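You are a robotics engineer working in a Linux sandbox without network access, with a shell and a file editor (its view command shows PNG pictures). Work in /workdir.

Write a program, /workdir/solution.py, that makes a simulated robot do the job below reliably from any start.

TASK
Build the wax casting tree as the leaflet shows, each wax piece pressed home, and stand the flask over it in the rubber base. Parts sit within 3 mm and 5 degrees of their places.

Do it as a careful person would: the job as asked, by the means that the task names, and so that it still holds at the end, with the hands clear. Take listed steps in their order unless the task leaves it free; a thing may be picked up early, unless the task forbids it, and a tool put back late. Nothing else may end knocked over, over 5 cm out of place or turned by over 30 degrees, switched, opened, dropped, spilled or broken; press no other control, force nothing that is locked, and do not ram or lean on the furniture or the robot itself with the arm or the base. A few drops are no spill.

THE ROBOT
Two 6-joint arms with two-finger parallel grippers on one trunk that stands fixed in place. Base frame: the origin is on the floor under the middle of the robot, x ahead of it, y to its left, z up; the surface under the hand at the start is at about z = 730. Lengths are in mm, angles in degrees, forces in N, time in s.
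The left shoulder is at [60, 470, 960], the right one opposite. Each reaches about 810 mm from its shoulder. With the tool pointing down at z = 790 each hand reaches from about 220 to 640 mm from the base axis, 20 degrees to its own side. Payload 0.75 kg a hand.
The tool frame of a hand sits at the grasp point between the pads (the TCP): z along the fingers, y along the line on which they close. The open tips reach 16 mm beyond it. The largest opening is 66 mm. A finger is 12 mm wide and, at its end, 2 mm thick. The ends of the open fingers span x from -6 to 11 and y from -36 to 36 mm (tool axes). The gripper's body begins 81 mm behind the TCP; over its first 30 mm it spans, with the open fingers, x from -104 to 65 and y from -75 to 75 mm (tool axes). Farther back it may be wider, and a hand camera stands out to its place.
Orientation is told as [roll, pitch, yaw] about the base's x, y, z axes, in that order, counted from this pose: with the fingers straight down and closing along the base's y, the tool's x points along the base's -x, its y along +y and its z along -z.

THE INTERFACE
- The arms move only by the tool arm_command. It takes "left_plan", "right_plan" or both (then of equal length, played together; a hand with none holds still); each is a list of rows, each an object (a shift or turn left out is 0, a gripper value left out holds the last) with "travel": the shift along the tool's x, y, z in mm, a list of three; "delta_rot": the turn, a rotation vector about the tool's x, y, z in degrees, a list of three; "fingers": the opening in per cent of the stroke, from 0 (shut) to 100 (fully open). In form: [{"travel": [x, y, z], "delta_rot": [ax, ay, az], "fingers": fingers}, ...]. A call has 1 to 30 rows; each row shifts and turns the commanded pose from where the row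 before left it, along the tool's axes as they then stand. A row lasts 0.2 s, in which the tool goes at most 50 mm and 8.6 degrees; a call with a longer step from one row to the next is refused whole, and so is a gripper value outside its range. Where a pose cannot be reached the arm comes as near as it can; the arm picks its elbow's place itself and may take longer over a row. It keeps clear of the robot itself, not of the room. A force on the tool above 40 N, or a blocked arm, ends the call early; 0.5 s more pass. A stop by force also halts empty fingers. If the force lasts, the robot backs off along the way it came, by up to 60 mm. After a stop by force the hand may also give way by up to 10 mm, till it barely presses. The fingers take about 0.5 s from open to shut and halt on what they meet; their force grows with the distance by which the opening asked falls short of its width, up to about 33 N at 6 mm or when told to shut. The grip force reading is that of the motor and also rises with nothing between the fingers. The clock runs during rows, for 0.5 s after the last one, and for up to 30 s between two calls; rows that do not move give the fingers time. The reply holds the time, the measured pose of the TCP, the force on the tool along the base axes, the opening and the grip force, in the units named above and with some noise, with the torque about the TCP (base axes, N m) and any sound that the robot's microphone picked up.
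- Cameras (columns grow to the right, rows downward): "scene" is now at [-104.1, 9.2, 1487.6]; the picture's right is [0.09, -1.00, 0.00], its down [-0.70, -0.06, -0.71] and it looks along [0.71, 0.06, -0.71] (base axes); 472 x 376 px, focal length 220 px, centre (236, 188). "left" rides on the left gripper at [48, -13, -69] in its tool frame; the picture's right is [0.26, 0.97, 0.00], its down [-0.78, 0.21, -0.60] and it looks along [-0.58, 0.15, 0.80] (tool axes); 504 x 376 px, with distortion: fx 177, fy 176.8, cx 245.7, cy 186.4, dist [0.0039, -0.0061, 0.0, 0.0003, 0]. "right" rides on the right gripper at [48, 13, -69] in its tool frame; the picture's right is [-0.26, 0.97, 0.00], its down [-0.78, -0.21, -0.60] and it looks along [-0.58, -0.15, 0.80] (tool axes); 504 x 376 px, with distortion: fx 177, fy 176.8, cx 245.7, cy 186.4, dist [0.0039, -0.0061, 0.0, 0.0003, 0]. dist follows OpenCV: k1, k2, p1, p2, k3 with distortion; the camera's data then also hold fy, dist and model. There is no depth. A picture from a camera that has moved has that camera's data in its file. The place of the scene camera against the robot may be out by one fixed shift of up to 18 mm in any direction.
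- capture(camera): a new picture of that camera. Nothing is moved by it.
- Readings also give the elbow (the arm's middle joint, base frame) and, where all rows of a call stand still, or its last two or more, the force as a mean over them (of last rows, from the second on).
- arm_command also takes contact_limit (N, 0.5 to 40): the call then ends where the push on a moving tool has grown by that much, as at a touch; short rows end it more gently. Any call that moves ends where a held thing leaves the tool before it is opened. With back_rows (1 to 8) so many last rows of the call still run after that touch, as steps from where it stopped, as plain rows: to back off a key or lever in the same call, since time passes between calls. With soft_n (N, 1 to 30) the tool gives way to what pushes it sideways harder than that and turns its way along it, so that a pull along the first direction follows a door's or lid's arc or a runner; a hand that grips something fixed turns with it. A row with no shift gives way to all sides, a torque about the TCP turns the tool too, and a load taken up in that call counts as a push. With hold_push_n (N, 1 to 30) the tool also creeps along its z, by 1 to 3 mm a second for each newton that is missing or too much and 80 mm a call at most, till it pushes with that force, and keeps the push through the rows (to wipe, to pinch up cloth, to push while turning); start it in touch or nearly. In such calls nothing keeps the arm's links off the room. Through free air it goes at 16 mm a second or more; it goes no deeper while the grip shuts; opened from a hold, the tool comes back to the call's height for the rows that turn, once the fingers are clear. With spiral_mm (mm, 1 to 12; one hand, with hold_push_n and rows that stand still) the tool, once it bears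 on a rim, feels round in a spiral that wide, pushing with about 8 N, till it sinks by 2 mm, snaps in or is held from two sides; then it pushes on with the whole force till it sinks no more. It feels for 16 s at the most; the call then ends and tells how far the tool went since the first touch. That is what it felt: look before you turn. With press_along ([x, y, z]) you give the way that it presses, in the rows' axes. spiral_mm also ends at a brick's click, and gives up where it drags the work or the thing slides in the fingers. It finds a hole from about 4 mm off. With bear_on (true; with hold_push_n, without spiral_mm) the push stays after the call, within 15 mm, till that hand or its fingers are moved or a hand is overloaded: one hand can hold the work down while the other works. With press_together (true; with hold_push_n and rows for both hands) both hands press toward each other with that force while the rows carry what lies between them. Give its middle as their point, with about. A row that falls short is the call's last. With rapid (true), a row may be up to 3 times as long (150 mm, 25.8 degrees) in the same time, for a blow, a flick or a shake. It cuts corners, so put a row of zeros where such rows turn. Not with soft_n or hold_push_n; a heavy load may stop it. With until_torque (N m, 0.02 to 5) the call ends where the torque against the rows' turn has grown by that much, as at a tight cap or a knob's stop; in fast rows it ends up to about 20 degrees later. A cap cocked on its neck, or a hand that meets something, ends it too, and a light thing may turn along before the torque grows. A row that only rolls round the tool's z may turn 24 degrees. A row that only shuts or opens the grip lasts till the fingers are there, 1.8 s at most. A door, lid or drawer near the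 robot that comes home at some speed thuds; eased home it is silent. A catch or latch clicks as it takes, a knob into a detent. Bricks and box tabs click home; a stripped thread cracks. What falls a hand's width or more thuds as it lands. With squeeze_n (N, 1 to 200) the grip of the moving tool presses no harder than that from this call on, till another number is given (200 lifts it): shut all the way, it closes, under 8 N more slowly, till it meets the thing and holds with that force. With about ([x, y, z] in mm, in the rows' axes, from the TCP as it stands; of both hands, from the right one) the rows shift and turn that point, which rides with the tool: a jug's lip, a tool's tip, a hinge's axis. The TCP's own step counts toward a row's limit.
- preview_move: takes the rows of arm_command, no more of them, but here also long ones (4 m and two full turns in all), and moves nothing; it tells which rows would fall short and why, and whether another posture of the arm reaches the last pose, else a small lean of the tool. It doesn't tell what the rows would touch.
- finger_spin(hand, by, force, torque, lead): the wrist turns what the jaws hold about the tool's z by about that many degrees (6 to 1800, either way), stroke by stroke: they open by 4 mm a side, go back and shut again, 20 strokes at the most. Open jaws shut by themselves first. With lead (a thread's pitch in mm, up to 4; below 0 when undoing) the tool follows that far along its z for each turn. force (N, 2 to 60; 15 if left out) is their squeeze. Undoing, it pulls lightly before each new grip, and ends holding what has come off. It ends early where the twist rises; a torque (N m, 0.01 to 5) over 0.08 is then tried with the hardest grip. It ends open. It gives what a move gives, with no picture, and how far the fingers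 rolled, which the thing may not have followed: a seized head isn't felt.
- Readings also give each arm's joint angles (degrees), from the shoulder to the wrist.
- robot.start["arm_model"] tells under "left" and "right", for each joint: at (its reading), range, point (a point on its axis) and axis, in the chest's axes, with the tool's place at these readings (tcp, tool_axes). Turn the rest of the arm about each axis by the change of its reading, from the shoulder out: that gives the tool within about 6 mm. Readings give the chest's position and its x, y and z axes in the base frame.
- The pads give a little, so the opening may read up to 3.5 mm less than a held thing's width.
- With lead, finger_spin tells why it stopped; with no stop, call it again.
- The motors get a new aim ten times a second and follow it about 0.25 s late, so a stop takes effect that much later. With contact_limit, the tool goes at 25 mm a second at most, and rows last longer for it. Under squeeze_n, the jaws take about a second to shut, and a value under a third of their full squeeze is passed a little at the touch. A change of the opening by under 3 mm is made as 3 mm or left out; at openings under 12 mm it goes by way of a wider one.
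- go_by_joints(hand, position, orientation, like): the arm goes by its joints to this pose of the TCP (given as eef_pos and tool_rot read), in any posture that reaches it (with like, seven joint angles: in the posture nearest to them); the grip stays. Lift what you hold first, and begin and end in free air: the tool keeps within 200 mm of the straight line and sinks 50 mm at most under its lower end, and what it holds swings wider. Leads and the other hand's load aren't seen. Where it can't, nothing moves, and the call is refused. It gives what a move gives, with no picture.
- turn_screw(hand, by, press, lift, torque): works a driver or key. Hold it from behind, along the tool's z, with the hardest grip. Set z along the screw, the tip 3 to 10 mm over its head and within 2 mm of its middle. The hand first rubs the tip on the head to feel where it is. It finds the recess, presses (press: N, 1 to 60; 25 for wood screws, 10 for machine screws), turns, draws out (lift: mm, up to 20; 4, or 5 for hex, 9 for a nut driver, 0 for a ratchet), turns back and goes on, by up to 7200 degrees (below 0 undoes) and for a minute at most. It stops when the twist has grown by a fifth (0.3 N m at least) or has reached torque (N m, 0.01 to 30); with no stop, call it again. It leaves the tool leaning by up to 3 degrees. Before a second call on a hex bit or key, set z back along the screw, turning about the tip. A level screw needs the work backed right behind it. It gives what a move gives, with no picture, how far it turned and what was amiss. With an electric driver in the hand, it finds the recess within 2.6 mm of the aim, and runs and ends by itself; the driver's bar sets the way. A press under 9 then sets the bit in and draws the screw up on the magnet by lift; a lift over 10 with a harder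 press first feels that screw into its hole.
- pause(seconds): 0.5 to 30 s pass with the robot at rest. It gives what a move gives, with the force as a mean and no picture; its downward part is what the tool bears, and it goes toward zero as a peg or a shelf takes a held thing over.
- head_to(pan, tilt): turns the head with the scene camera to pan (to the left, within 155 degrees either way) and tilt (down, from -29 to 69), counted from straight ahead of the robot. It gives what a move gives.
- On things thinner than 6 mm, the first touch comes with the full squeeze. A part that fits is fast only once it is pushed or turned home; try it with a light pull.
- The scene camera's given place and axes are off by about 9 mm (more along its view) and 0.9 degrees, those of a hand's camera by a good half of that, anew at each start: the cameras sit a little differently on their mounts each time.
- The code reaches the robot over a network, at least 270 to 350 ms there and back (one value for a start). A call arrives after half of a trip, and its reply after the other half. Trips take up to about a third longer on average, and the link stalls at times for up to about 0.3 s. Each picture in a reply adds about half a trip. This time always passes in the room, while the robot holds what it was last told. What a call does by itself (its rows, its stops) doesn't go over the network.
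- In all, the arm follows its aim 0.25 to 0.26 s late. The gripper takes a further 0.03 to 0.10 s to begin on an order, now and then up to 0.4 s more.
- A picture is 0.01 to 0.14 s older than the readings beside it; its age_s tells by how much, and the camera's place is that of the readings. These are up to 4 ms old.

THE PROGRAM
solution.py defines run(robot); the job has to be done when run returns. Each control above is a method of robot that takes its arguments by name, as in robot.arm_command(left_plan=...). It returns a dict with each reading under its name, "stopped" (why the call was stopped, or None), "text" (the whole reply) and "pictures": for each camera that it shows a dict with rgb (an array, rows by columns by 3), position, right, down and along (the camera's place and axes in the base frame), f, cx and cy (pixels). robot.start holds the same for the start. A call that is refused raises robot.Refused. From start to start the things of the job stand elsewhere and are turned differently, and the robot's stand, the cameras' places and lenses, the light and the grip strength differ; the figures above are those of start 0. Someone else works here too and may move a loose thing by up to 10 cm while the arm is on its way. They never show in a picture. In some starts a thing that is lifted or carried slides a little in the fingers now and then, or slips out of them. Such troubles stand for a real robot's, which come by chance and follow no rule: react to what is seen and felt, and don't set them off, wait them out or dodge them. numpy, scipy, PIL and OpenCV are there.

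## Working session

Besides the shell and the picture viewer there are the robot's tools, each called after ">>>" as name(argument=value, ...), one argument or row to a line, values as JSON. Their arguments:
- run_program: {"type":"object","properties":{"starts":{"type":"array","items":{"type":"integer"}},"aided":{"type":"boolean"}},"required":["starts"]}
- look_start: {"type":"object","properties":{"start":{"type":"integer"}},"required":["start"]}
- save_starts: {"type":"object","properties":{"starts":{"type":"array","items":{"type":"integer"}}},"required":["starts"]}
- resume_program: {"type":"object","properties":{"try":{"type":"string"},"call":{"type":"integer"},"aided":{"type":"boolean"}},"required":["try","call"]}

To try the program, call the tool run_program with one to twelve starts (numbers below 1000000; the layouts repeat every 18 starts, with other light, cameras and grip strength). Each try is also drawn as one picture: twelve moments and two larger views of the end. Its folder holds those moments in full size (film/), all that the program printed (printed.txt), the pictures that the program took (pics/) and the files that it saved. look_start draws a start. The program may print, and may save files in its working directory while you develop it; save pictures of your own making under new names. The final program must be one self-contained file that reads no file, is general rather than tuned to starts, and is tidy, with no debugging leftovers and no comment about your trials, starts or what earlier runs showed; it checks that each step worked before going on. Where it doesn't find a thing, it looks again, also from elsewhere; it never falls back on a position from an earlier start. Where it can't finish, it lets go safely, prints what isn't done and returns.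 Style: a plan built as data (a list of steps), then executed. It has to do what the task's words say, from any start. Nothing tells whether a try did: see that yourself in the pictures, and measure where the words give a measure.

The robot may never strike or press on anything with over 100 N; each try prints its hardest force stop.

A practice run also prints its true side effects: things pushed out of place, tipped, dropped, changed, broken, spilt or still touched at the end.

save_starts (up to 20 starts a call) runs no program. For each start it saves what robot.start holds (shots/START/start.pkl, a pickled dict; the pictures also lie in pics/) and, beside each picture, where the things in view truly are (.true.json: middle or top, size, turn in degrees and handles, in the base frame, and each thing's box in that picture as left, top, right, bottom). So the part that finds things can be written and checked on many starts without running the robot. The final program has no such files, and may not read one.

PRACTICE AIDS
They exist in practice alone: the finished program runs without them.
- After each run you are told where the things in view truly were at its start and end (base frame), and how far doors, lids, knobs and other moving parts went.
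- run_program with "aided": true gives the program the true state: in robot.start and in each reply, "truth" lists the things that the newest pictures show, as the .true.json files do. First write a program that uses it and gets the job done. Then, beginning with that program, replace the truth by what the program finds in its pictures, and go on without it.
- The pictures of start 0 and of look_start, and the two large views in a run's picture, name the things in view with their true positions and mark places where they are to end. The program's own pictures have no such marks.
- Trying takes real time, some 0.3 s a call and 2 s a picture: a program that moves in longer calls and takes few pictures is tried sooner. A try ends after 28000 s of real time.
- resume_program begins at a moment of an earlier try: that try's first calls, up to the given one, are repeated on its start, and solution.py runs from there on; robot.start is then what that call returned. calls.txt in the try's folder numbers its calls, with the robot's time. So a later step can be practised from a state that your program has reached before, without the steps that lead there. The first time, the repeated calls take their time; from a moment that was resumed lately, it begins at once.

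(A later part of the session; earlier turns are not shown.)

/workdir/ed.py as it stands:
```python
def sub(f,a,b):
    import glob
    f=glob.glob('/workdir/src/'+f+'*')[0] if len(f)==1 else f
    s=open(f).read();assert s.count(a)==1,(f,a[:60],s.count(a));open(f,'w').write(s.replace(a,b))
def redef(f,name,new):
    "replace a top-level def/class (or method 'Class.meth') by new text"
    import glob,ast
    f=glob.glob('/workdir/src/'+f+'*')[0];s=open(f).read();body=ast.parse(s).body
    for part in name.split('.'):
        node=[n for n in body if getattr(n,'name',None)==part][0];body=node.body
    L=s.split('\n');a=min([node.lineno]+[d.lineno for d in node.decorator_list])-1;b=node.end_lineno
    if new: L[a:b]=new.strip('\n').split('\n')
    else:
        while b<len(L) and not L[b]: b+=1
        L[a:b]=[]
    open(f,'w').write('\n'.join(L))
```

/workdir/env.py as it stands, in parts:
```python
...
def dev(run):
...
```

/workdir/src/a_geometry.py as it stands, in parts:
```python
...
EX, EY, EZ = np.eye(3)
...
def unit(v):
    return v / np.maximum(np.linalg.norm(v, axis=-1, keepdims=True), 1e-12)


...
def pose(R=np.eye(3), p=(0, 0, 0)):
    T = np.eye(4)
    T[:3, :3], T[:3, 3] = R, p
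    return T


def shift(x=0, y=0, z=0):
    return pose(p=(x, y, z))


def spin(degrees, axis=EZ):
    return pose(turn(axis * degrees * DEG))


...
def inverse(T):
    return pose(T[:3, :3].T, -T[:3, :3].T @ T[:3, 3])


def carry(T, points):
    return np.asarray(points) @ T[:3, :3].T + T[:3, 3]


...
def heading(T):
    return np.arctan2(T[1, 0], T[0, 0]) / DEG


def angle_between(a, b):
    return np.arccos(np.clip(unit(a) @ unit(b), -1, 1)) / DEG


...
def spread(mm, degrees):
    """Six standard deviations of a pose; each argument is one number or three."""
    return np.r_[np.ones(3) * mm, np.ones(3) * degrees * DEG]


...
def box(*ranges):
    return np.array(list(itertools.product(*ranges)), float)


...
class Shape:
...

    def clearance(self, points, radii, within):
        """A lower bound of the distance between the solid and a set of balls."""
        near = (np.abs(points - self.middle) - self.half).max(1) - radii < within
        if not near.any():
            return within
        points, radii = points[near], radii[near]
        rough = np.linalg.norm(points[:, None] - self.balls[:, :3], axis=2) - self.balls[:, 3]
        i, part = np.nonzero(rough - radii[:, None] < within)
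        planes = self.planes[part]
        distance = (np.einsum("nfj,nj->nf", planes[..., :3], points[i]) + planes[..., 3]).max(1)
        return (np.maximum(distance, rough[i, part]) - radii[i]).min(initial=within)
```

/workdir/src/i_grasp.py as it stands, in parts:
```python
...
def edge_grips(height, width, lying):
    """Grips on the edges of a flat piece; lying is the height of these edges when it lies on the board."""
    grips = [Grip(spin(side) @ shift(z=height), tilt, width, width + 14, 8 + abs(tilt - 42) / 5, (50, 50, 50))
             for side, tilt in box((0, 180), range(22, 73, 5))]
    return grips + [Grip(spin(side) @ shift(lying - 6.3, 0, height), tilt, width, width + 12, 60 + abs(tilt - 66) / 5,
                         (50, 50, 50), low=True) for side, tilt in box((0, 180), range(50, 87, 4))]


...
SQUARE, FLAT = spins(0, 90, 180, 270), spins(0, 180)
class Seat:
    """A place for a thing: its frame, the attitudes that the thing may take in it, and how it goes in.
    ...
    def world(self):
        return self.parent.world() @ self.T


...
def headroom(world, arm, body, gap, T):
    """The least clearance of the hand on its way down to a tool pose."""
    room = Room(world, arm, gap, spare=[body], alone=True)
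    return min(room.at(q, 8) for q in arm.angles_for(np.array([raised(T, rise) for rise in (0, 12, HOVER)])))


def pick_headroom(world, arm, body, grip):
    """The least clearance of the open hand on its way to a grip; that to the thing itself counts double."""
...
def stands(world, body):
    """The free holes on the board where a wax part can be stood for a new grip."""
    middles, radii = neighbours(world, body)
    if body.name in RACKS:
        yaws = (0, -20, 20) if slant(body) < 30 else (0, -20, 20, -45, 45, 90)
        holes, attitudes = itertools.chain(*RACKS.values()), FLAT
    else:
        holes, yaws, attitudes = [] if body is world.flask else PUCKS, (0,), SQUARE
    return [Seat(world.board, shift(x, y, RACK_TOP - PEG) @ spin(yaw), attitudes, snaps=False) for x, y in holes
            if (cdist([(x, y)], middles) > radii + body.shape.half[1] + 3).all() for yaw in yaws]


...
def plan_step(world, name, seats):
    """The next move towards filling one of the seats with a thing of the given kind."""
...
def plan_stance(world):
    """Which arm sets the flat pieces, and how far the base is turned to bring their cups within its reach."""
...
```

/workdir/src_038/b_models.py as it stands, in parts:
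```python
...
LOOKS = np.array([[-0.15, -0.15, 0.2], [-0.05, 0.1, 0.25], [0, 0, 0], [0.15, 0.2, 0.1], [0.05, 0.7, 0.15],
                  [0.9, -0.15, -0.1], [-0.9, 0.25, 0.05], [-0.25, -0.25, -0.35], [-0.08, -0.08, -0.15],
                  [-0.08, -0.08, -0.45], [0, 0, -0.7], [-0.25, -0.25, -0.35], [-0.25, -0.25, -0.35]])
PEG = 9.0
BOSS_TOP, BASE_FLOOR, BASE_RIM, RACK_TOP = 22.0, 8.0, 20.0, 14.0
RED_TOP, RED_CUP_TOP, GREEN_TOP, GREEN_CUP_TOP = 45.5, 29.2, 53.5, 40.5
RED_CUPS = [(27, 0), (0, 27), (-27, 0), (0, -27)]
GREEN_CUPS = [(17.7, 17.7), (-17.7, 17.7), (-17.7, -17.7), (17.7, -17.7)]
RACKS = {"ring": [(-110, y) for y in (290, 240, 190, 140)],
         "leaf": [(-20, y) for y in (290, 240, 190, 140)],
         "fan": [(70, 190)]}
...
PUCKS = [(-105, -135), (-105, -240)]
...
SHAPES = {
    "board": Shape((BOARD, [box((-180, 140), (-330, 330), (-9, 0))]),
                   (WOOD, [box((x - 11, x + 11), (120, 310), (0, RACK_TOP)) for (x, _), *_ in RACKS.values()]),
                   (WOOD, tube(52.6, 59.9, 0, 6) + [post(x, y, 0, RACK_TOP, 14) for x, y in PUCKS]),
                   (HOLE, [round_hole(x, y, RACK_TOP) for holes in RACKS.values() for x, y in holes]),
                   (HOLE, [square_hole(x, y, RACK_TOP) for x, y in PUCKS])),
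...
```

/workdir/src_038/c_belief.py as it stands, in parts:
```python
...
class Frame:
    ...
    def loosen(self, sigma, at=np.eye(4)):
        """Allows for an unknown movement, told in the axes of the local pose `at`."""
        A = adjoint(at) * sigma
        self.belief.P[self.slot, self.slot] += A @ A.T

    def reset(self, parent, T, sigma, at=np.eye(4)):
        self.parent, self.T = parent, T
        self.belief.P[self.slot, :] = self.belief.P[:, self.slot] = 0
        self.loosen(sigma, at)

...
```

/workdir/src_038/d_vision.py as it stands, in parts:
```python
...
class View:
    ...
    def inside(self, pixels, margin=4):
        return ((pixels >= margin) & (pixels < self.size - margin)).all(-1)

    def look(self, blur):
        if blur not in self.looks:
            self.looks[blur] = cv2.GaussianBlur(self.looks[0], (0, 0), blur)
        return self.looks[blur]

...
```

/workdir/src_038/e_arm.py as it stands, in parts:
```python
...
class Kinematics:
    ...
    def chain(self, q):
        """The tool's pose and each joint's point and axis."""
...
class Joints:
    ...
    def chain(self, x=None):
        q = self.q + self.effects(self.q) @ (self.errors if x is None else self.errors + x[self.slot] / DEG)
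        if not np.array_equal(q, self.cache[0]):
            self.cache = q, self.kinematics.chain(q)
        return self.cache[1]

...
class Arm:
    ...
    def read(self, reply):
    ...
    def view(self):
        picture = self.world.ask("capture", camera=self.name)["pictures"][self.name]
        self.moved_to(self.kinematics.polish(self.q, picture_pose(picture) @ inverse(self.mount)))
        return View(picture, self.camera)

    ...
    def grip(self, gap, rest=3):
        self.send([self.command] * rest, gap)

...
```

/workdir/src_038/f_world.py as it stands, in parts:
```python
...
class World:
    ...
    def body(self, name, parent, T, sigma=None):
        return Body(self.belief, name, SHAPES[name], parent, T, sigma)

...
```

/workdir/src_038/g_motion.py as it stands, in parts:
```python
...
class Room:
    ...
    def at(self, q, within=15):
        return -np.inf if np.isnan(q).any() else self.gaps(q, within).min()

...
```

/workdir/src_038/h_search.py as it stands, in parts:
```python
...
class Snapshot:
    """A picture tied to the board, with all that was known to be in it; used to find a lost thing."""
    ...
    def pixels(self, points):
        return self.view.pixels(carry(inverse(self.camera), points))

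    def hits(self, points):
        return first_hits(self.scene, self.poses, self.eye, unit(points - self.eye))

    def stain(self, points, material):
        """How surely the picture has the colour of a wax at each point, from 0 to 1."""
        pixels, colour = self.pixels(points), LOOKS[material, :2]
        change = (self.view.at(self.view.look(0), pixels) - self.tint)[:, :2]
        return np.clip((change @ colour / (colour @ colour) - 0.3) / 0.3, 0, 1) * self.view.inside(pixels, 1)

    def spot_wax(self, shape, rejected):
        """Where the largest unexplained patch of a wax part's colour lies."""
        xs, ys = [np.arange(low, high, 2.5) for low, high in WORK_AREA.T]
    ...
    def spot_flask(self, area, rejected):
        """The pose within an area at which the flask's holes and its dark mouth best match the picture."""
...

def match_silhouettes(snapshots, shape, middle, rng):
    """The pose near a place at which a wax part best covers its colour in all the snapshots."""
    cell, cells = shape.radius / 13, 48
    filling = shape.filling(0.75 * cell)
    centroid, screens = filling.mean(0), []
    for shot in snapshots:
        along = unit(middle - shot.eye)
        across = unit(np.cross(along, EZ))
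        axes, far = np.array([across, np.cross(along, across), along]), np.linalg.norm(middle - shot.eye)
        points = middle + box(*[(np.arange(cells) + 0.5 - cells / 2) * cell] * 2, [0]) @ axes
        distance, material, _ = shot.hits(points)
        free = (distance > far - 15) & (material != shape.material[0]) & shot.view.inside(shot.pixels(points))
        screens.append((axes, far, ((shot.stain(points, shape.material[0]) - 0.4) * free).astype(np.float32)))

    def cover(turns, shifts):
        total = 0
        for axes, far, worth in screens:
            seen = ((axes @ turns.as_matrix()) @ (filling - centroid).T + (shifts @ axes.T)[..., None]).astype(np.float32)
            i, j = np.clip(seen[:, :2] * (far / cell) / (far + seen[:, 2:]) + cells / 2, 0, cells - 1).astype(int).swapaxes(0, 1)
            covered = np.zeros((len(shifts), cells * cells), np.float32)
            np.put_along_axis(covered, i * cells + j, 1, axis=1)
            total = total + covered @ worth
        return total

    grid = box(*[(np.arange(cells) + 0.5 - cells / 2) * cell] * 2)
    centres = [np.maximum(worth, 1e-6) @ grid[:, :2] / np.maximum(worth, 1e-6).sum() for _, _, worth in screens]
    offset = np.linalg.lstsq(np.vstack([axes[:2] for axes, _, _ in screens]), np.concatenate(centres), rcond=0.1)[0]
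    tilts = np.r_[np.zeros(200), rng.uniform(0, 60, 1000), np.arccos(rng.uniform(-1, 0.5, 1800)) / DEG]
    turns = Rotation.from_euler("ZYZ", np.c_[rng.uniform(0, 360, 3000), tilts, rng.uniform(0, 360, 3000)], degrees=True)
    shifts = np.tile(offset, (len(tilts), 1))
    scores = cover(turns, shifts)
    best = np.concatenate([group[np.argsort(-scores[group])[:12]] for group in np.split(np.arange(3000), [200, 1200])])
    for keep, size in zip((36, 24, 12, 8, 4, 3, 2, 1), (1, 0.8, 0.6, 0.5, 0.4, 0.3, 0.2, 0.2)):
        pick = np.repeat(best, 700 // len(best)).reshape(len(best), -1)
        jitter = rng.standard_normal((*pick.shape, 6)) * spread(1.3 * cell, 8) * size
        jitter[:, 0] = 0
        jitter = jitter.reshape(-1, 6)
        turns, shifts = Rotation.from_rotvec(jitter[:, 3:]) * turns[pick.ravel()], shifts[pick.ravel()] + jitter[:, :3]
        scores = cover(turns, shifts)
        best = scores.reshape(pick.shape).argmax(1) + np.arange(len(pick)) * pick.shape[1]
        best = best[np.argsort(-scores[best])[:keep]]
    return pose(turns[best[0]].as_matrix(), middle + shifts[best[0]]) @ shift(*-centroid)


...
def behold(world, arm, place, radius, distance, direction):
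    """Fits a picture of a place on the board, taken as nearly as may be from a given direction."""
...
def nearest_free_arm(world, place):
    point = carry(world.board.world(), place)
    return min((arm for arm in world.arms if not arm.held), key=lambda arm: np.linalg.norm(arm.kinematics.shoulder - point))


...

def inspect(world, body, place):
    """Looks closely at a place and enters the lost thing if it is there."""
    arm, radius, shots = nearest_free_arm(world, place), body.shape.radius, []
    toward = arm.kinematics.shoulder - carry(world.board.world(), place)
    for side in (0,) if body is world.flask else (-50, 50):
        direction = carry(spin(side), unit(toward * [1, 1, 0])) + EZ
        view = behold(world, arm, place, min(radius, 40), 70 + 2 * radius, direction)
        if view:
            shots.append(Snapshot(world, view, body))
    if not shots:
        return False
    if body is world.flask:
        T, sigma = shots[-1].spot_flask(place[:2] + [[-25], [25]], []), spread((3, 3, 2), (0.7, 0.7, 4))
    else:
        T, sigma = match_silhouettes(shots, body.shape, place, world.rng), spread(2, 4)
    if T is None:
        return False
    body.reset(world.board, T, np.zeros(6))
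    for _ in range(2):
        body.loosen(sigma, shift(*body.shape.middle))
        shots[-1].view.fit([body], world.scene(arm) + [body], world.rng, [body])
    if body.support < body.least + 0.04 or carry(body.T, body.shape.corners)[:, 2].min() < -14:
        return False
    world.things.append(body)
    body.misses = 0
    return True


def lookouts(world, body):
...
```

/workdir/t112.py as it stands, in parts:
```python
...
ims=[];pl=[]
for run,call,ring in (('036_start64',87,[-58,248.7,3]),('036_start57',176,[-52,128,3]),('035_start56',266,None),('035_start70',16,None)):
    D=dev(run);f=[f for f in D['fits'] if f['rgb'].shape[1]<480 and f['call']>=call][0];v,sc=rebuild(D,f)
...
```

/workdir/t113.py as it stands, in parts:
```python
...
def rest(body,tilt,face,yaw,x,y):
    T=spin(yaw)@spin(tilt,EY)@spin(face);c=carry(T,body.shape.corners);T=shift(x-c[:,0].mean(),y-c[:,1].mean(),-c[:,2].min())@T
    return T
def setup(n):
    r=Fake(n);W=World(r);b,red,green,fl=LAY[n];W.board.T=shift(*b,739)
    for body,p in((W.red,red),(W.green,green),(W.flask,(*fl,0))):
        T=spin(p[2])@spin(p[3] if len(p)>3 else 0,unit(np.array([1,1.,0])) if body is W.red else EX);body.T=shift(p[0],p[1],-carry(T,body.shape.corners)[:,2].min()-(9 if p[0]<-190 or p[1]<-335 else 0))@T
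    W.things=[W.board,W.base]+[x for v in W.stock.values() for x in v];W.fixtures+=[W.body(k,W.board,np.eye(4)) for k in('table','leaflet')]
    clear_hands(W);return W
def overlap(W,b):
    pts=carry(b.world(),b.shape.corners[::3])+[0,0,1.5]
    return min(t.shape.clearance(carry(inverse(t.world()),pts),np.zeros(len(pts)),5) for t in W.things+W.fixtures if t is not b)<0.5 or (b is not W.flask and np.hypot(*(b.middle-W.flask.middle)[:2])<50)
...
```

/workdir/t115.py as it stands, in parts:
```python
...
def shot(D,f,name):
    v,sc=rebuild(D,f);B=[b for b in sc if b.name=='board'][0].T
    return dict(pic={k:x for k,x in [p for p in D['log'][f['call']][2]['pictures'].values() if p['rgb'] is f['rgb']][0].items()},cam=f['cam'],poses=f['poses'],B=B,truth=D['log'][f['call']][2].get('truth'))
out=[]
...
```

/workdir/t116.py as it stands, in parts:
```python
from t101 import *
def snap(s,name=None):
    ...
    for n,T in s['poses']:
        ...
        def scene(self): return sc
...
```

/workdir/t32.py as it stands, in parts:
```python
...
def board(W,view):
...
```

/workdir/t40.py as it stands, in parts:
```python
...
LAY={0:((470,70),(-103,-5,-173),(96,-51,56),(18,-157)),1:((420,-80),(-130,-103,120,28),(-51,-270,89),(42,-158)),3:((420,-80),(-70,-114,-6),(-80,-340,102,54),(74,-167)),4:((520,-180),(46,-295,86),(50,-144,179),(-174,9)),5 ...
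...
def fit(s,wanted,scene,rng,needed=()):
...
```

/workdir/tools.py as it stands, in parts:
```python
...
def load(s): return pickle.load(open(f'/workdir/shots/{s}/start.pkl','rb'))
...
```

View /workdir/v/a.png

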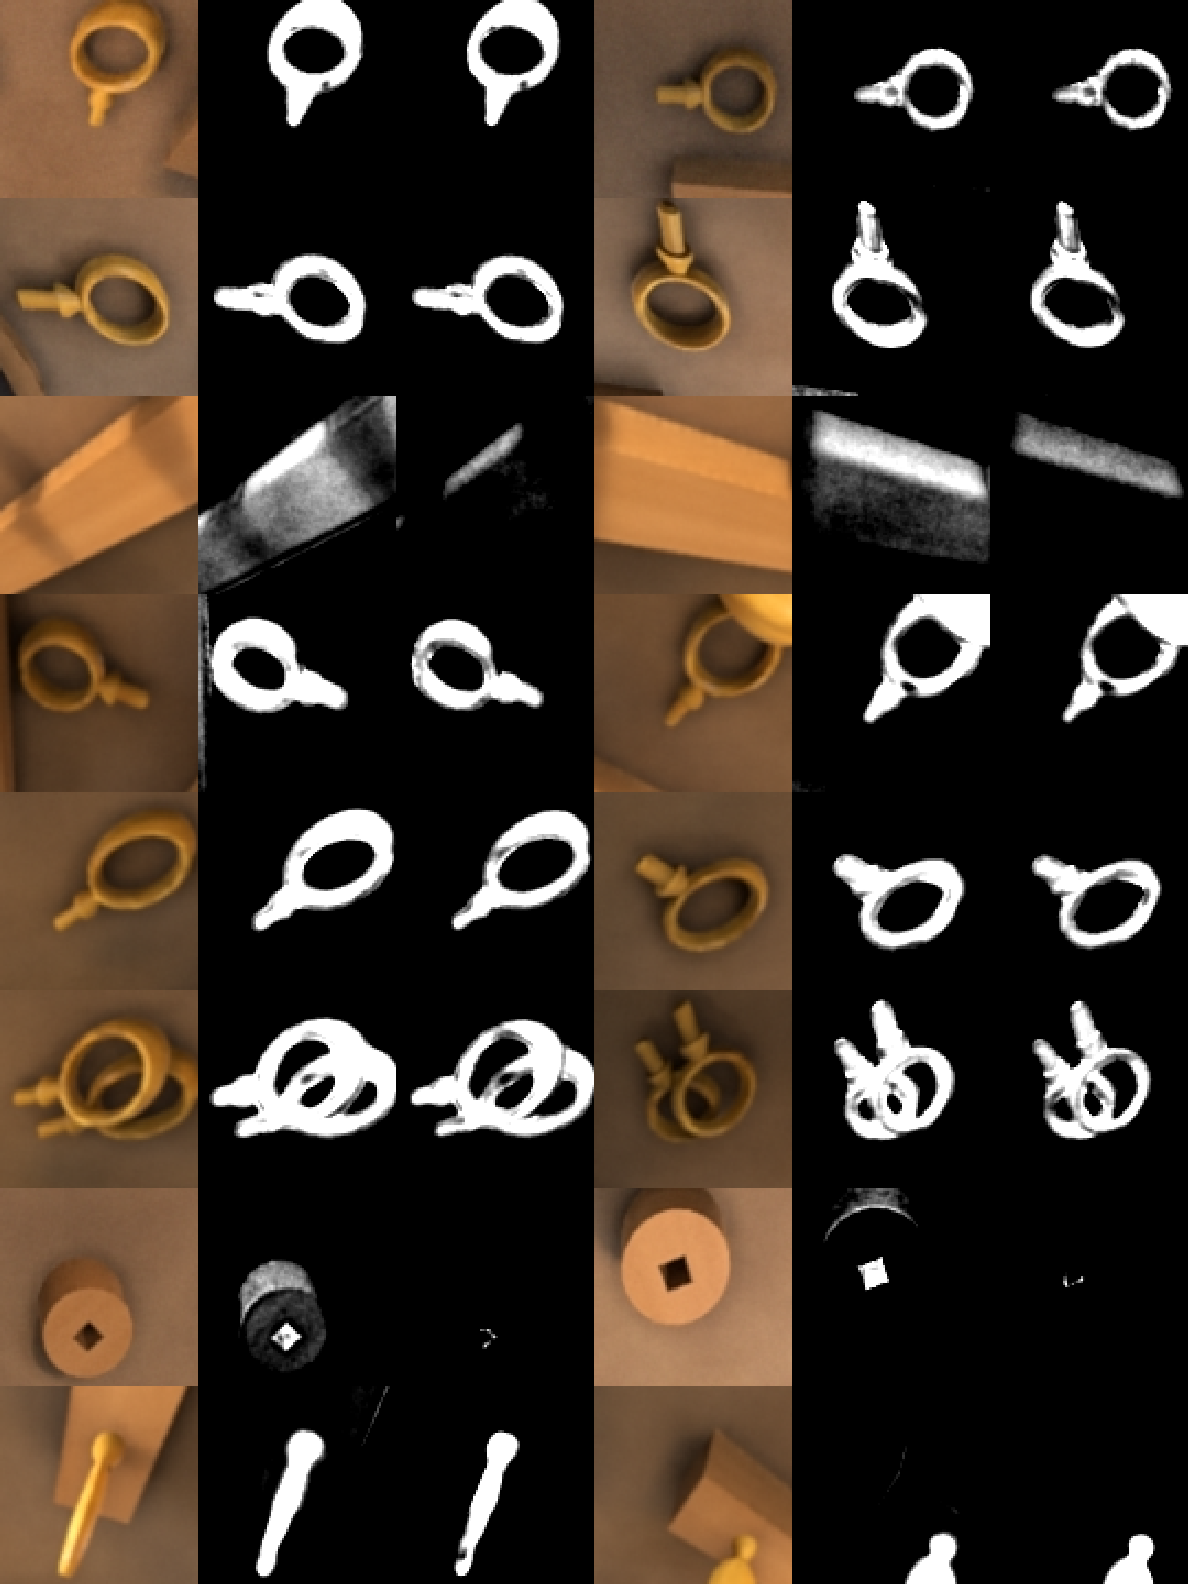

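```bash
cd /workdir && export OMP_NUM_THREADS=1 OPENBLAS_NUM_THREADS=1 && cat > e17.py <<'EOF'
from ed import *
redef('h','Snapshot.stain','''
    def stain(self, points, material):
        """How surely the picture has the colour of a wax at each point, from 0 to 1."""
        pixels, (a, b) = self.pixels(points), LOOKS[material, :2]
        change = (self.view.at(self.view.look(0), pixels) - self.tint)[:, :2]
        likeness = (change @ [a, b] - np.abs(change @ [b, -a])) / (a * a + b * b)
        return np.clip((likeness - 0.25) / 0.3, 0, 1) * self.view.inside(pixels, 1)
''')
sub('a','''    def clearance(self''','''    def downsides(self, count, rng):
        """Directions that may point down when the solid lies at rest; broad sides come up most often."""
        hull = ConvexHull(self.corners)
        a, b, c = self.corners[hull.simplices].swapaxes(0, 1)
        odds = (np.cross(b - a, c - a) ** 2).sum(1)
        return rng.choice(hull.equations[:, :3], count, p=odds / odds.sum())

    def clearance(self''')
redef('h','match_silhouettes','''
def match_silhouettes(snapshots, shape, middle, rng):
    """The pose near a place at which a wax part best covers its colour in the snapshots, and how well, up to 1."""
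    cell, cells = shape.radius / 13, 56
    grid, filling = box(*[(np.arange(cells) + 0.5 - cells / 2) * cell] * 2, [0]), shape.filling(0.75 * cell)
    centroid, screens = filling.mean(0), []
    for shot in snapshots:
        along = unit(middle - shot.eye)
        across = unit(np.cross(along, EZ))
        axes, far = np.array([across, np.cross(along, across), along]), np.linalg.norm(middle - shot.eye)
        points = middle + grid @ axes
        distance, material, _ = shot.hits(points)
        free = (distance > far - 15) & (material != shape.material[0]) & shot.view.inside(shot.pixels(points))
        screens.append((axes, far, np.float32((shot.stain(points, shape.material[0]) - 0.4) * free)))

    def cover(turns, shifts):
        """For each pose, the worth of the cells that the part covers, and their number."""
        total = 0
        for axes, far, worth in screens:
            seen = np.float32((axes @ turns.as_matrix()) @ (filling - centroid).T + (shifts @ axes.T)[..., None])
            index = np.clip(seen[:, :2] * (far / cell) / (far + seen[:, 2:]) + cells / 2, 0, cells - 1).astype(int)
            covered = np.zeros((len(shifts), cells * cells), np.float32)
            np.put_along_axis(covered, index[:, 0] * cells + index[:, 1], 1, axis=1)
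            total = total + np.array([covered @ worth, covered.sum(1)])
        return total

    centres = [np.average(grid[:, :2], 0, np.maximum(worth, 1e-6)) for _, _, worth in screens]
    offset = np.linalg.lstsq(np.vstack([axes[:2] for axes, _, _ in screens]), np.concatenate(centres), rcond=0.1)[0]
    x, y, z = np.vstack([np.tile(-EZ, (200, 1)), shape.downsides(1000, rng), unit(rng.normal(size=(1800, 3)))]).T
    turns = Rotation.from_euler("ZYZ", np.c_[rng.uniform(0, 2 * np.pi, len(x)), np.arccos(-z), np.arctan2(-y, x)])
    shifts = np.tile(offset, (len(x), 1))
    scores, _ = cover(turns, shifts)
    best = np.concatenate([group[np.argsort(-scores[group])[:12]] for group in np.split(np.arange(3000), [200, 1200])])
    for keep, size in zip((36, 24, 12, 8, 4, 3, 2, 1), (1, 0.8, 0.6, 0.5, 0.4, 0.3, 0.2, 0.2)):
        pick = np.repeat(best, 700 // len(best)).reshape(len(best), -1)
        jitter = rng.standard_normal((*pick.shape, 6)) * spread(1.3 * cell, 8) * size
        jitter[:, 0] = 0
        jitter = jitter.reshape(-1, 6)
        turns, shifts = Rotation.from_rotvec(jitter[:, 3:]) * turns[pick.ravel()], shifts[pick.ravel()] + jitter[:, :3]
        scores, areas = cover(turns, shifts)
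        best = scores.reshape(pick.shape).argmax(1) + np.arange(len(pick)) * pick.shape[1]
        best = best[np.argsort(-scores[best])[:keep]]
    i = best[0]
    return pose(turns[i].as_matrix(), middle + shifts[i]) @ shift(*-centroid), scores[i] / areas[i] / 0.6
''')
EOF
python3 e17.py; cat > t118.py <<'EOF'
from t116 import *
rng=np.random.default_rng(0)
I=pickle.load(open(sys.argv[1],'rb'))
for i,e in enumerate(I):
    if len(sys.argv)>2 and i not in map(int,sys.argv[2:]): continue
    S=[snap(s,e['name']) for s in e['shots'] if s['pic']['rgb'].shape[1]>480][-2:];sh=SHAPES[e['name']]
    t=time.time();T,q=match_silhouettes(S,sh,e['place'],rng);t=time.time()-t
    B=e['shots'][-1]['B'];c=carry(T,sh.middle)
    tr=[(np.linalg.norm(carry(inverse(B),x['centre'])-c),x['name'],x['tilt']) for s in e['shots'] for x in (s['truth'] or []) if e['name'] in x['name'] and 'leaflet' not in x['name']]
    d=min(tr,default=(999,'',0))
    print(i,e['run'][-2:],e['name'],e['place'][:2],'old',e['ok'],'q %.2f tilt %.0f low %.1f'%(q,angle_between(T[:3,2],EZ),carry(T,sh.corners)[:,2].min()),'true d %.1f tilt %d'%(d[0],d[2]),'%.1fs'%t,flush=True)
EOF
(python3 t118.py insp_t.pkl > o1.txt &) ; python3 t118.py insp_y.pkl > o2.txt; cat o1.txt; awk '{for(i=1;i<=NF;i++) if($i=="q" && $(i+1)>0.1) print}' o2.txt
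```

```text
0 43 green [-150.   12.] old True q 0.69 tilt 3 low 0.0 true d 4.5 tilt 0 1.6s
1 43 red [-165. -220.] old True q 0.71 tilt 1 low 0.9 true d 5.4 tilt 0 1.4s
2 45 green [-145.  -32.] old True q 0.63 tilt 2 low -0.3 true d 8.2 tilt 0 1.2s
3 45 red [-152. -280.] old True q 0.60 tilt 3 low -0.5 true d 9.4 tilt 0 1.3s
4 56 green [ 118. -258.] old True q 0.65 tilt 4 low -2.1 true d 4.0 tilt 0 1.2s
5 56 red [-100.  -52.] old True q 0.47 tilt 2 low -0.2 true d 5.4 tilt 0 1.3s
6 56 leaf [ -8. 292.] old True q 0.85 tilt 1 low 6.1 true d 8.0 tilt 0 0.6s
7 56 leaf [ -5. 292.] old True q 0.87 tilt 1 low 7.0 true d 8.0 tilt 0 0.5s
8 56 leaf [ -8. 292.] old True q 0.88 tilt 3 low 6.2 true d 7.3 tilt 0 0.6s
9 56 leaf [ -8. 292.] old True q 0.89 tilt 0 low 5.8 true d 7.2 tilt 0 0.6s
10 56 leaf [ -8. 292.] old True q 0.86 tilt 3 low 5.9 true d 7.9 tilt 0 0.6s
11 56 leaf [ -8. 292.] old True q 0.89 tilt 1 low 6.6 true d 7.6 tilt 0 0.6s
12 56 leaf [ -8. 292.] old True q 0.84 tilt 3 low 7.0 true d 7.7 tilt 0 0.6s
13 56 leaf [ -8. 292.] old True q 0.79 tilt 5 low 8.6 true d 8.9 tilt 0 0.7s
14 56 leaf [ -8. 292.] old True q 0.87 tilt 2 low 6.3 true d 7.8 tilt 0 0.6s
15 56 leaf [ -8. 292.] old True q 0.80 tilt 4 low 6.2 true d 7.8 tilt 0 0.6s
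16 57 green [ -82. -350.] old True q 0.62 tilt 56 low -8.6 true d 5.0 tilt 54 1.5s
17 57 red [ -60. -120.] old True q 0.57 tilt 1 low -0.1 true d 4.1 tilt 0 1.2s
18 59 green [-162.  -55.] old True q 0.74 tilt 1 low 0.6 true d 3.4 tilt 0 1.2s
19 59 red [ -75. -262.] old True q 0.75 tilt 39 low 0.0 true d 5.9 tilt 38 1.4s
20 62 green [-162.  -12.] old True q 0.36 tilt 4 low -1.7 true d 3.2 tilt 0 1.8s
21 62 red [-148. -180.] old True q 0.47 tilt 1 low 0.9 true d 4.3 tilt 0 1.3s
22 64 green [-92.  15.] old True q 0.76 tilt 2 low -0.0 true d 2.4 tilt 0 1.2s
23 64 red [-198. -150.] old True q 0.59 tilt 36 low -10.3 true d 2.3 tilt 38 1.0s
24 66 green [  -8. -328.] old True q 0.70 tilt 2 low 0.8 true d 3.7 tilt 0 1.2s
25 66 red [-130.   28.] old True q 0.56 tilt 1 low 1.2 true d 3.5 tilt 0 1.0s
26 68 green [-105.  -12.] old True q 0.52 tilt 3 low -0.9 true d 3.1 tilt 0 1.2s
27 68 red [-115. -210.] old True q 0.53 tilt 1 low 0.8 true d 3.1 tilt 0 1.0s
28 69 green [115. -85.] old True q 0.59 tilt 0 low -0.1 true d 7.4 tilt 0 1.3s
29 69 red [ -22. -248.] old True q 0.74 tilt 2 low -0.1 true d 10.0 tilt 0 1.0s
30 70 green [-122. -295.] old True q 0.55 tilt 2 low -0.7 true d 3.5 tilt 0 1.2s
31 70 red [108.  35.] old True q 0.53 tilt 2 low -0.1 true d 5.3 tilt 0 1.2s
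32 71 green [ -72. -202.] old True q 0.43 tilt 1 low 0.1 true d 4.0 tilt 0 1.0s
33 71 red [-128. -345.] old True q 0.68 tilt 37 low -9.4 true d 2.9 tilt 38 1.1s
0 57 green [ -80. -350.] old True q 0.67 tilt 54 low -8.4 true d 5.0 tilt 54 1.5s
1 57 red [ -60. -120.] old True q 0.59 tilt 2 low 0.6 true d 5.3 tilt 0 1.7s
3 57 ring [-88. 290.] old True q 0.71 tilt 3 low 14.2 true d 6.3 tilt 0 0.7s
7 57 ring [-55. 128.] old True q 0.71 tilt 87 low -1.2 true d 6.8 tilt 90 0.7s
9 57 ring [-30. 162.] old True q 0.45 tilt 84 low -1.3 true d 8.8 tilt 90 0.6s
11 57 ring [-52. 130.] old True q 0.67 tilt 87 low -0.7 true d 6.3 tilt 90 0.5s
16 57 ring [-50. 125.] old True q 0.71 tilt 87 low -0.4 true d 6.5 tilt 90 0.6s
20 57 ring [-38.  78.] old True q 0.73 tilt 90 low -0.3 true d 6.3 tilt 90 0.5s
22 57 ring [-38.  90.] old True q 0.31 tilt 12 low -18.8 true d 5.5 tilt 90 0.5s
23 62 green [-162.  -12.] old True q 0.39 tilt 2 low -2.4 true d 3.4 tilt 0 1.6s
24 62 red [-150. -178.] old False q 0.63 tilt 139 low -0.2 true d 4.5 tilt 137 1.1s
25 62 red [ -78. -192.] old True q 0.76 tilt 138 low -0.3 true d 4.4 tilt 137 1.0s
26 62 red [ -72. -202.] old True q 0.75 tilt 137 low -0.2 true d 4.3 tilt 137 1.1s
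27 62 red [ -72. -202.] old True q 0.83 tilt 137 low -0.9 true d 4.4 tilt 137 1.1s
28 62 red [ -72. -202.] old True q 0.76 tilt 138 low -0.4 true d 3.9 tilt 137 1.2s
29 62 red [ -72. -202.] old True q 0.82 tilt 138 low -0.5 true d 3.7 tilt 137 1.0s
30 62 red [ -72. -202.] old True q 0.80 tilt 135 low -1.7 true d 3.5 tilt 137 1.3s
31 62 red [ -72. -202.] old True q 0.76 tilt 136 low -0.2 true d 5.0 tilt 137 1.0s
32 62 red [ -72. -202.] old True q 0.78 tilt 137 low -0.1 true d 4.4 tilt 137 1.4s
33 64 green [-92.  15.] old True q 0.78 tilt 1 low 0.4 true d 1.3 tilt 0 1.4s
34 64 red [-195. -148.] old True q 0.63 tilt 37 low -9.5 true d 2.7 tilt 38 1.2s
35 64 ring [ 70. 265.] old False q 0.27 tilt 115 low -10.1 true d 140.6 tilt 90 0.5s
37 64 ring [-72. 248.] old True q 0.68 tilt 87 low -0.8 true d 2.2 tilt 90 0.5s
38 64 ring [ 70. 265.] old False q 0.36 tilt 125 low -20.3 true d 146.5 tilt 90 0.4s
42 64 ring [52. 68.] old True q 0.82 tilt 84 low -1.1 true d 2.9 tilt 90 0.5s
47 64 ring [-108.   75.] old False q 0.77 tilt 91 low -1.2 true d 2.2 tilt 90 0.4s
49 64 ring [-110.  122.] old False q 0.35 tilt 63 low -4.8 true d 11.8 tilt 90 0.4s
51 64 ring [ 70. 268.] old False q 0.25 tilt 63 low -17.3 true d 208.4 tilt 90 0.4s
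53 64 ring [-108.   78.] old True q 0.76 tilt 90 low -0.6 true d 2.1 tilt 90 0.4s
54 64 ring [ 70. 268.] old False q 0.28 tilt 73 low -8.4 true d 201.8 tilt 90 0.5s
56 64 ring [-108.   78.] old True q 0.75 tilt 89 low -0.3 true d 2.7 tilt 90 0.6s
57 64 ring [ 70. 265.] old False q 0.21 tilt 144 low -17.9 true d 259.8 tilt 77 0.4s
59 64 ring [ 52. -60.] old True q 0.76 tilt 93 low -1.2 true d 3.8 tilt 90 0.4s
60 64 ring [-108.   82.] old False q 0.78 tilt 99 low -1.8 true d 4.2 tilt 90 0.4s
61 64 ring [ 65. 272.] old False q 0.35 tilt 89 low -7.4 true d 255.5 tilt 77 0.5s
62 64 ring [ 65. 220.] old False q 0.15 tilt 153 low 4.1 true d 212.2 tilt 90 0.4s
63 64 ring [-110.  120.] old False q 0.62 tilt 58 low -6.5 true d 8.5 tilt 90 0.4s
66 64 ring [-108.   82.] old False q 0.62 tilt 76 low -4.4 true d 4.0 tilt 90 0.4s
69 64 ring [ 65. 270.] old False q 0.38 tilt 119 low -6.6 true d 253.0 tilt 77 0.4s
70 64 ring [ 68. 225.] old False q 0.17 tilt 145 low 4.4 true d 213.7 tilt 90 0.4s
71 64 ring [-110.  120.] old False q 0.63 tilt 129 low -1.1 true d 11.8 tilt 77 0.4s
72 64 ring [ 70. 302.] old False q 0.11 tilt 71 low -26.0 true d 264.9 tilt 77 0.5s
73 64 ring [-108.   82.] old False q 0.72 tilt 41 low -11.6 true d 5.4 tilt 77 0.5s
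76 64 ring [-110.  122.] old False q 0.63 tilt 129 low -1.1 true d 12.2 tilt 77 0.5s
78 64 ring [ 68. 270.] old False q 0.24 tilt 90 low -12.9 true d 258.2 tilt 77 0.5s
82 66 green [  -8. -328.] old True q 0.70 tilt 2 low -0.7 true d 3.1 tilt 0 1.4s
83 66 red [-128.   28.] old True q 0.81 tilt 3 low 0.4 true d 2.0 tilt 0 1.3s
84 66 red [-98.  25.] old True q 0.56 tilt 1 low 0.2 true d 2.1 tilt 0 1.5s
85 66 green [  -8. -168.] old False q 0.28 tilt 53 low -18.2 true d 13.9 tilt 55 1.4s
86 66 green [  -2. -162.] old False q 0.12 tilt 116 low -13.2 true d 11.7 tilt 55 1.5s
87 66 green [  -8. -162.] old False q 0.24 tilt 55 low -6.5 true d 3.7 tilt 55 1.6s
88 66 green [ -10. -162.] old False q 0.15 tilt 46 low -19.0 true d 12.2 tilt 55 1.7s
89 66 green [ -10. -165.] old False q 0.16 tilt 53 low -12.3 true d 7.6 tilt 55 1.6s
90 66 green [  -5. -162.] old False q 0.20 tilt 57 low -11.8 true d 6.9 tilt 55 1.3s
92 66 green [  -8. -160.] old False q 0.13 tilt 46 low -12.5 true d 5.6 tilt 55 1.6s
93 66 green [   2. -178.] old True q 0.36 tilt 54 low -1.0 true d 5.3 tilt 55 1.6s
```

```bash
cd /workdir && export OMP_NUM_THREADS=1 OPENBLAS_NUM_THREADS=1 && cat > t119.py <<'EOF'
from t116 import *
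import env
def old(self, points, material):
    pixels, colour = self.pixels(points), LOOKS[material, :2]
    change = (self.view.at(self.view.look(0), pixels) - self.tint)[:, :2]
    return np.clip((change @ colour / (colour @ colour) - 0.3) / 0.3, 0, 1) * self.view.inside(pixels, 1)
new=Snapshot.stain;GB=cv2.GaussianBlur;last={}
class C:
    def __getattr__(s,n): return getattr(cv2,n)
    def GaussianBlur(s,*a): r=GB(*a);last['d']=r.max();return r
env.cv2=C()
def rep(S,name,tr,B):
    o=[]
    for f in(old,new):
        Snapshot.stain=f;p=S.spot_wax(SHAPES[name],[]);d=last['d']
        e=min([np.linalg.norm(carry(inverse(B),x['centre'])[:2]-p[:2]) for x in tr if name in x['name'] and 'wax' in x['name']],default=-1) if p is not None else -1
        o.append('%.2f/%3.0f'%(d,e))
    return name+' '+' '.join(o)
for p in sorted(glob.glob('runs/03[2-6]_*')):
    r=p.split('/')[1]
    try: D=dev(r)
    except Exception: continue
    fs=[f for f in D['fits'] if f['rgb'].shape[1]<480 and f['call']>8]
    if not fs: continue
    def mk(f):
        pic=[p for p in D['log'][f['call']][2]['pictures'].values() if p['rgb'] is f['rgb']][0];B=dict(f['poses'])['board']
        return snap(dict(pic=pic,cam=f['cam'],poses=f['poses'],B=B)),D['log'][f['call']][2].get('truth') or [],B
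    S,tr,B=mk(fs[0]);print(r,' | '.join(rep(S,n,tr,B) for n in('red','green','ring')),flush=True)
    if r in('036_start57','036_start64'):
        for f in fs[3:9]:
            S,tr,B=mk(f);print('    ',f['call'],rep(S,'ring',tr,B))
EOF
python3 t119.py
```

```text
032_start24 red 0.49/ 17 0.48/ 17 | green 0.43/ 15 0.45/ 18 | ring 0.07/ 36 0.03/ -1
032_start37 red 0.14/  6 0.12/  3 | green 0.46/ 17 0.49/ 17 | ring 0.27/ 21 0.08/ 18
032_start40 red 0.59/ 14 0.62/ 14 | green 0.49/ 22 0.49/ 22 | ring 0.26/ 81 0.06/ 83
032_start43 red 0.54/  4 0.53/  4 | green 0.29/ 10 0.31/ 10 | ring 0.24/370 0.04/370
034_start42 red 0.46/ 21 0.48/ 19 | green 0.35/ 17 0.36/ 17 | ring 0.06/386 0.01/ -1
034_start43 red 0.53/  5 0.54/  7 | green 0.29/  7 0.31/  9 | ring 0.24/371 0.04/ -1
034_start45 red 0.37/ 12 0.35/ 15 | green 0.20/ 16 0.21/ 16 | ring 0.10/ -1 0.00/ -1
034_start47 red 0.32/ 16 0.31/ 16 | green 0.46/ 24 0.51/ 24 | ring 0.09/ 22 0.00/ -1
034_start49 red 0.54/  5 0.53/  5 | green 0.49/ 10 0.52/ 10 | ring 0.15/376 0.02/ -1
034_start54 red 0.49/ 10 0.50/ 10 | green 0.42/ 14 0.42/ 14 | ring 0.21/ 19 0.08/ 17
035_start43 red 0.52/ 12 0.51/ 15 | green 0.30/ 12 0.31/ 12 | ring 0.14/375 0.04/ -1
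035_start45 red 0.39/ 17 0.41/ 17 | green 0.18/ 19 0.19/ 19 | ring 0.17/179 0.01/ -1
035_start56 red 0.36/  8 0.32/  8 | green 0.00/ -1 0.00/ -1 | ring 0.18/ 23 0.04/ -1
035_start57 red 0.33/ 12 0.29/ 15 | green 0.16/  6 0.17/  7 | ring 0.22/ 25 0.02/ -1
035_start59 red 0.63/  4 0.60/  4 | green 0.32/  5 0.30/  7 | ring 0.36/166 0.12/166
035_start62 red 0.39/  7 0.41/  5 | green 0.26/  7 0.26/  9 | ring 0.12/169 0.02/ -1
035_start64 red 0.01/ -1 0.01/ -1 | green 0.39/ 18 0.39/ 18 | ring 0.09/ 19 0.08/229
035_start66 red 0.38/  8 0.34/  8 | green 0.36/ 13 0.34/ 11 | ring 0.18/ 26 0.03/ -1
035_start68 red 0.44/  8 0.40/  7 | green 0.22/ 10 0.18/ 13 | ring 0.09/ 24 0.00/ -1
035_start69 red 0.37/  9 0.39/  9 | green 0.25/  7 0.25/  7 | ring 0.17/ 22 0.01/ -1
035_start70 red 0.33/  7 0.34/  7 | green 0.43/ 11 0.45/ 11 | ring 0.30/177 0.01/ -1
035_start71 red 0.43/  8 0.41/  8 | green 0.38/ 13 0.40/ 13 | ring 0.41/170 0.11/170
036_start57 red 0.34/ 15 0.30/ 15 | green 0.17/  7 0.19/  7 | ring 0.23/ 25 0.02/ -1
     87 ring 0.24/ 24 0.09/ 23
     178 ring 0.22/ 72 0.04/ -1
     244 ring 0.23/179 0.03/ -1
     251 ring 0.24/ 38 0.04/ -1
     273 ring 0.21/ 83 0.03/ -1
     289 ring 0.24/ 83 0.04/ -1
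036_start62 red 0.40/  3 0.42/  3 | green 0.24/  8 0.23/  8 | ring 0.10/ 83 0.00/ -1
036_start64 red 0.02/ -1 0.02/ -1 | green 0.38/ 13 0.41/ 13 | ring 0.27/181 0.09/178
     88 ring 0.24/147 0.07/144
     129 ring 0.21/147 0.12/ 10
     193 ring 0.23/197 0.06/192
     305 ring 0.22/201 0.07/201
     340 ring 0.22/259 0.06/258
     389 ring 0.24/257 0.09/253
036_start66 red 0.33/  8 0.28/ 10 | green 0.36/ 14 0.36/ 11 | ring 0.15/ 24 0.05/ 24
```

```bash
cd /workdir && export OMP_NUM_THREADS=1 OPENBLAS_NUM_THREADS=1 && cat > e18.py <<'EOF'
from ed import *
redef('h','inspect','''
def inspect(world, body, place):
    """Looks closely at a place and enters the lost thing if it is there."""
    arm, radius, shots = nearest_free_arm(world, place), body.shape.radius, []
    toward = arm.kinematics.shoulder - carry(world.board.world(), place)
    for side in (0,) if body is world.flask else (-50, 50):
        direction = carry(spin(side), unit(toward * [1, 1, 0])) + EZ
        view = behold(world, arm, place, min(radius, 40), 70 + 2 * radius, direction)
        if view:
            shots.append(Snapshot(world, view, body))
    if not shots:
        return False
    if body is world.flask:
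        T, sigma = shots[-1].spot_flask(place[:2] + [[-25], [25]], []), spread((3, 3, 2), (0.7, 0.7, 4))
    else:
        T, sigma = match_silhouettes(shots, body.shape, place, world.rng), spread(2, 4)
    if T is None:
        return False
    body.reset(world.board, T, np.zeros(6))
    for _ in range(2):
        body.loosen(sigma, shift(*body.shape.middle))
        shots[-1].view.fit([body], world.scene(arm) + [body], world.rng, [body])
    if body.support < body.least + 0.04 or body.samples < 60 or carry(body.T, body.shape.corners)[:, 2].min() < -14:
        return False
    world.things.append(body)
    body.misses = 0
    return True
''')
sub('h','''"""The pose near a place at which a wax part best covers its colour in the snapshots, and how well, up to 1."""''','''"""The pose near a place at which a wax part best covers its colour in the snapshots; None if it is not there."""''')
sub('h','''    return pose(turns[i].as_matrix(), middle + shifts[i]) @ shift(*-centroid), scores[i] / areas[i] / 0.6
''','''    if scores[i] < 0.12 * areas[i]:
        return None
    return pose(turns[i].as_matrix(), middle + shifts[i]) @ shift(*-centroid)
''')
sub('i','''60 + abs(tilt - 66) / 5,
                         (50, 50, 50), low=True) for side, tilt in box((0, 180), range(50, 87, 4))]''','''60 + abs(abs(tilt) - 54) / 2,
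                         (50, 50, 50), low=True) for side, tilt in box((0, 180), (-50, -46, *range(46, 75, 4)))]''')
sub('i',"holes, attitudes = itertools.chain(*RACKS.values()), FLAT","holes, attitudes = itertools.chain(*RACKS.values(), PUCKS), FLAT")
EOF
python3 e18.py; sed -i "s#^RESUME=.*#RESUME=None#" xt.py; cat > t120.py <<'EOF'
# offline: a flat piece lying at random; which moves are planned
from t40 import *
exec(open('t113.py').read().split("rng=np")[0].split("from t40 import *")[1])
rng=np.random.default_rng(int(sys.argv[1]))
for trial_ in range(int(sys.argv[2])):
    n=rng.choice(list(LAY));W=setup(n);name=rng.choice(['ring','leaf','fan']);b=W.stock[name][-1]
    W.red.reset(W.base,shift(z=BOSS_TOP-PEG),spread(.1,.1));W.red.placed=True
    W.builder,ang=plan_stance(W);W.base.T=spin(ang)
    if name!='ring':
        W.green.reset(W.red,shift(z=RED_TOP-PEG),spread(.1,.1));W.green.placed=True
        for p,(x,y) in zip(W.stock['ring'],RED_CUPS): p.reset(W.red,shift(x,y,RED_CUP_TOP-PEG),spread(.1,.1));p.placed=True
    if name=='fan':
        for p,(x,y) in zip(W.stock['leaf'],GREEN_CUPS): p.reset(W.green,shift(x,y,GREEN_CUP_TOP-PEG),spread(.1,.1));p.placed=True
    seats=[Seat(W.red,shift(0,-27,RED_CUP_TOP-PEG),FLAT)] if name=='ring' else [Seat(W.green,shift(17.7,-17.7,GREEN_CUP_TOP-PEG) if name=='leaf' else shift(z=GREEN_TOP-PEG),FLAT)]
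    W.stock[name]=[b]
    for _ in range(200):
        x,y=rng.uniform([-150,-100],[110,280]);b.T=rest(b,90,0,rng.uniform(0,360),x,y)
        if not overlap(W,b): break
    out=[]
    for k in range(3):
        t1=time.time()
        try: m=plan_step(W,name,seats)
        except Trouble as e: out.append('FAIL(%.0fs)'%(time.time()-t1));break
        hr=headroom(W,m.arm,m.body,m.grip.width+9,m.seat.world()@m.attitude@m.grip.hold)
        out.append('%s:%s%s t%d%s room %.1f/%.1f(%.0fs)'%(m.arm.name[0],m.body.name,'' if m.seat is seats[0] else ' %s y%d'%(m.seat.T[:2,3],heading(m.seat.T)),angle_between(-m.grip.hold[:3,2],EZ)*np.sign(-m.grip.hold[2,0])+.5,' EDGE'*(m.grip.width>15),pick_headroom(W,m.arm,m.body,m.grip),hr,time.time()-t1))
        if m.seat is seats[0]: break
        m.body.T=m.seat.T@m.attitude
    print(n,name,np.round([x,y]),' | '.join(out),flush=True)
EOF
(timeout 500 python3 t120.py 1 25 > o1.txt 2>&1 &); timeout 500 python3 t120.py 2 25 > o2.txt 2>&1; sleep 15; cat o1.txt o2.txt
```

```text
9 leaf [ 97. -45.] FAIL(1s)
5 ring [ -7. -90.] FAIL(1s)
15 leaf [-64. 200.] l:leaf [-110.  140.] y90 t54 EDGE room 5.0/8.0(4s) | r:leaf t42 room 8.0/8.0(0s)
3 leaf [-115.   53.] l:leaf [-20. 140.] y-20 t54 EDGE room 6.0/8.0(4s) | l:leaf t42 room 8.0/7.7(0s)
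9 ring [105. 265.] FAIL(0s)
5 leaf [-78. -39.] FAIL(1s)
8 leaf [-13.  75.] FAIL(1s)
8 leaf [68. 94.] FAIL(4s)
17 fan [-100.  -69.] r:fan [-105. -135.] y0 t50 EDGE room 6.2/8.0(3s) | l:fan t37 room 8.0/6.8(0s)
12 fan [78. 79.] l:fan t54 EDGE room 6.1/3.8(6s)
16 ring [ 18. 174.] FAIL(0s)
17 ring [101. -43.] FAIL(0s)
6 fan [ 25. 249.] FAIL(2s)
8 fan [-68. 163.] l:fan t58 EDGE room 4.1/3.4(9s)
10 leaf [-148.   -0.] FAIL(4s)
11 ring [ 14. 208.] FAIL(2s)
17 leaf [-83. -72.] FAIL(4s)
16 fan [-55.  70.] l:fan [-20. 140.] y0 t58 EDGE room 6.1/8.0(4s) | l:fan t42 room 8.0/5.5(0s)
3 ring [-97.   8.] r:ring [-110.  140.] y90 t54 EDGE room 5.2/8.0(1s) | l:ring t42 room 8.0/8.0(0s)
13 ring [-130.   86.] l:ring t62 EDGE room 5.3/2.1(2s)
5 ring [ 50. 100.] l:ring t66 EDGE room 5.5/2.0(1s)
1 fan [30. 98.] l:fan t54 EDGE room 5.2/4.0(7s)
3 leaf [ 95. -24.] FAIL(1s)
12 fan [-56. 144.] FAIL(7s)
6 leaf [-19. -94.] r:leaf [-105. -135.] y20 t54 EDGE room 5.9/8.0(1s) | l:leaf t47 room 8.0/7.6(0s)
15 ring [-72. 209.] l:ring [-110.  140.] y-20 t50 EDGE room 3.0/4.1(1s) | r:ring t27 room 8.0/8.0(0s)
6 leaf [-79. 150.] FAIL(5s)
5 ring [ 15. 268.] FAIL(3s)
7 leaf [-101.   31.] l:leaf [-110.  140.] y0 t54 EDGE room 5.9/8.0(3s) | l:leaf t57 room 8.0/6.3(0s)
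12 fan [-123.  -23.] FAIL(5s)
9 fan [66. 89.] FAIL(4s)
11 leaf [103. 125.] FAIL(2s)
14 leaf [-99. -35.] FAIL(4s)
14 leaf [-121.  -92.] r:leaf [-110.  140.] y90 t54 EDGE room 5.9/8.0(3s) | l:leaf t42 room 8.0/7.7(0s)
7 ring [-33.  86.] FAIL(0s)
11 leaf [10. 92.] FAIL(1s)
10 ring [ 29. 111.] r:green [-100. -190.] y0 t35 room 8.0/8.0(0s) | FAIL(0s)
14 ring [-73. -96.] r:ring [-110.  140.] y90 t58 EDGE room 5.2/4.6(1s) | l:ring t37 room 8.0/8.0(0s)
9 ring [-67. -81.] r:ring [-110.  140.] y90 t58 EDGE room 5.3/8.0(1s) | l:ring t47 room 8.0/8.0(0s)
17 leaf [-14. -97.] FAIL(1s)
17 ring [-76. 246.] l:ring t62 EDGE room 5.4/2.1(1s)
5 ring [-133.  -30.] r:green [-120. -190.] y0 t35 room 8.0/8.0(3s) | FAIL(2s)
1 fan [-128.   -3.] FAIL(5s)
0 leaf [-75. -60.] r:flask [  80. -270.] y0 t20 room 8.0/8.0(1s) | FAIL(1s)
0 fan [102. 259.] FAIL(8s)
8 leaf [-56. 165.] l:leaf [-20. 140.] y20 t62 EDGE room 2.4/8.0(4s) | l:leaf t42 room 8.0/7.6(0s)
13 leaf [  3. 138.] r:flask [  80. -270.] y0 t20 room 8.0/8.0(4s) | FAIL(4s)
6 fan [-87. -42.] l:fan [-20. 190.] y20 t54 EDGE room 6.2/8.0(4s) | l:fan t37 room 8.0/6.8(0s)
7 leaf [100. 170.] FAIL(1s)
7 fan [-73. 147.] FAIL(2s)
```

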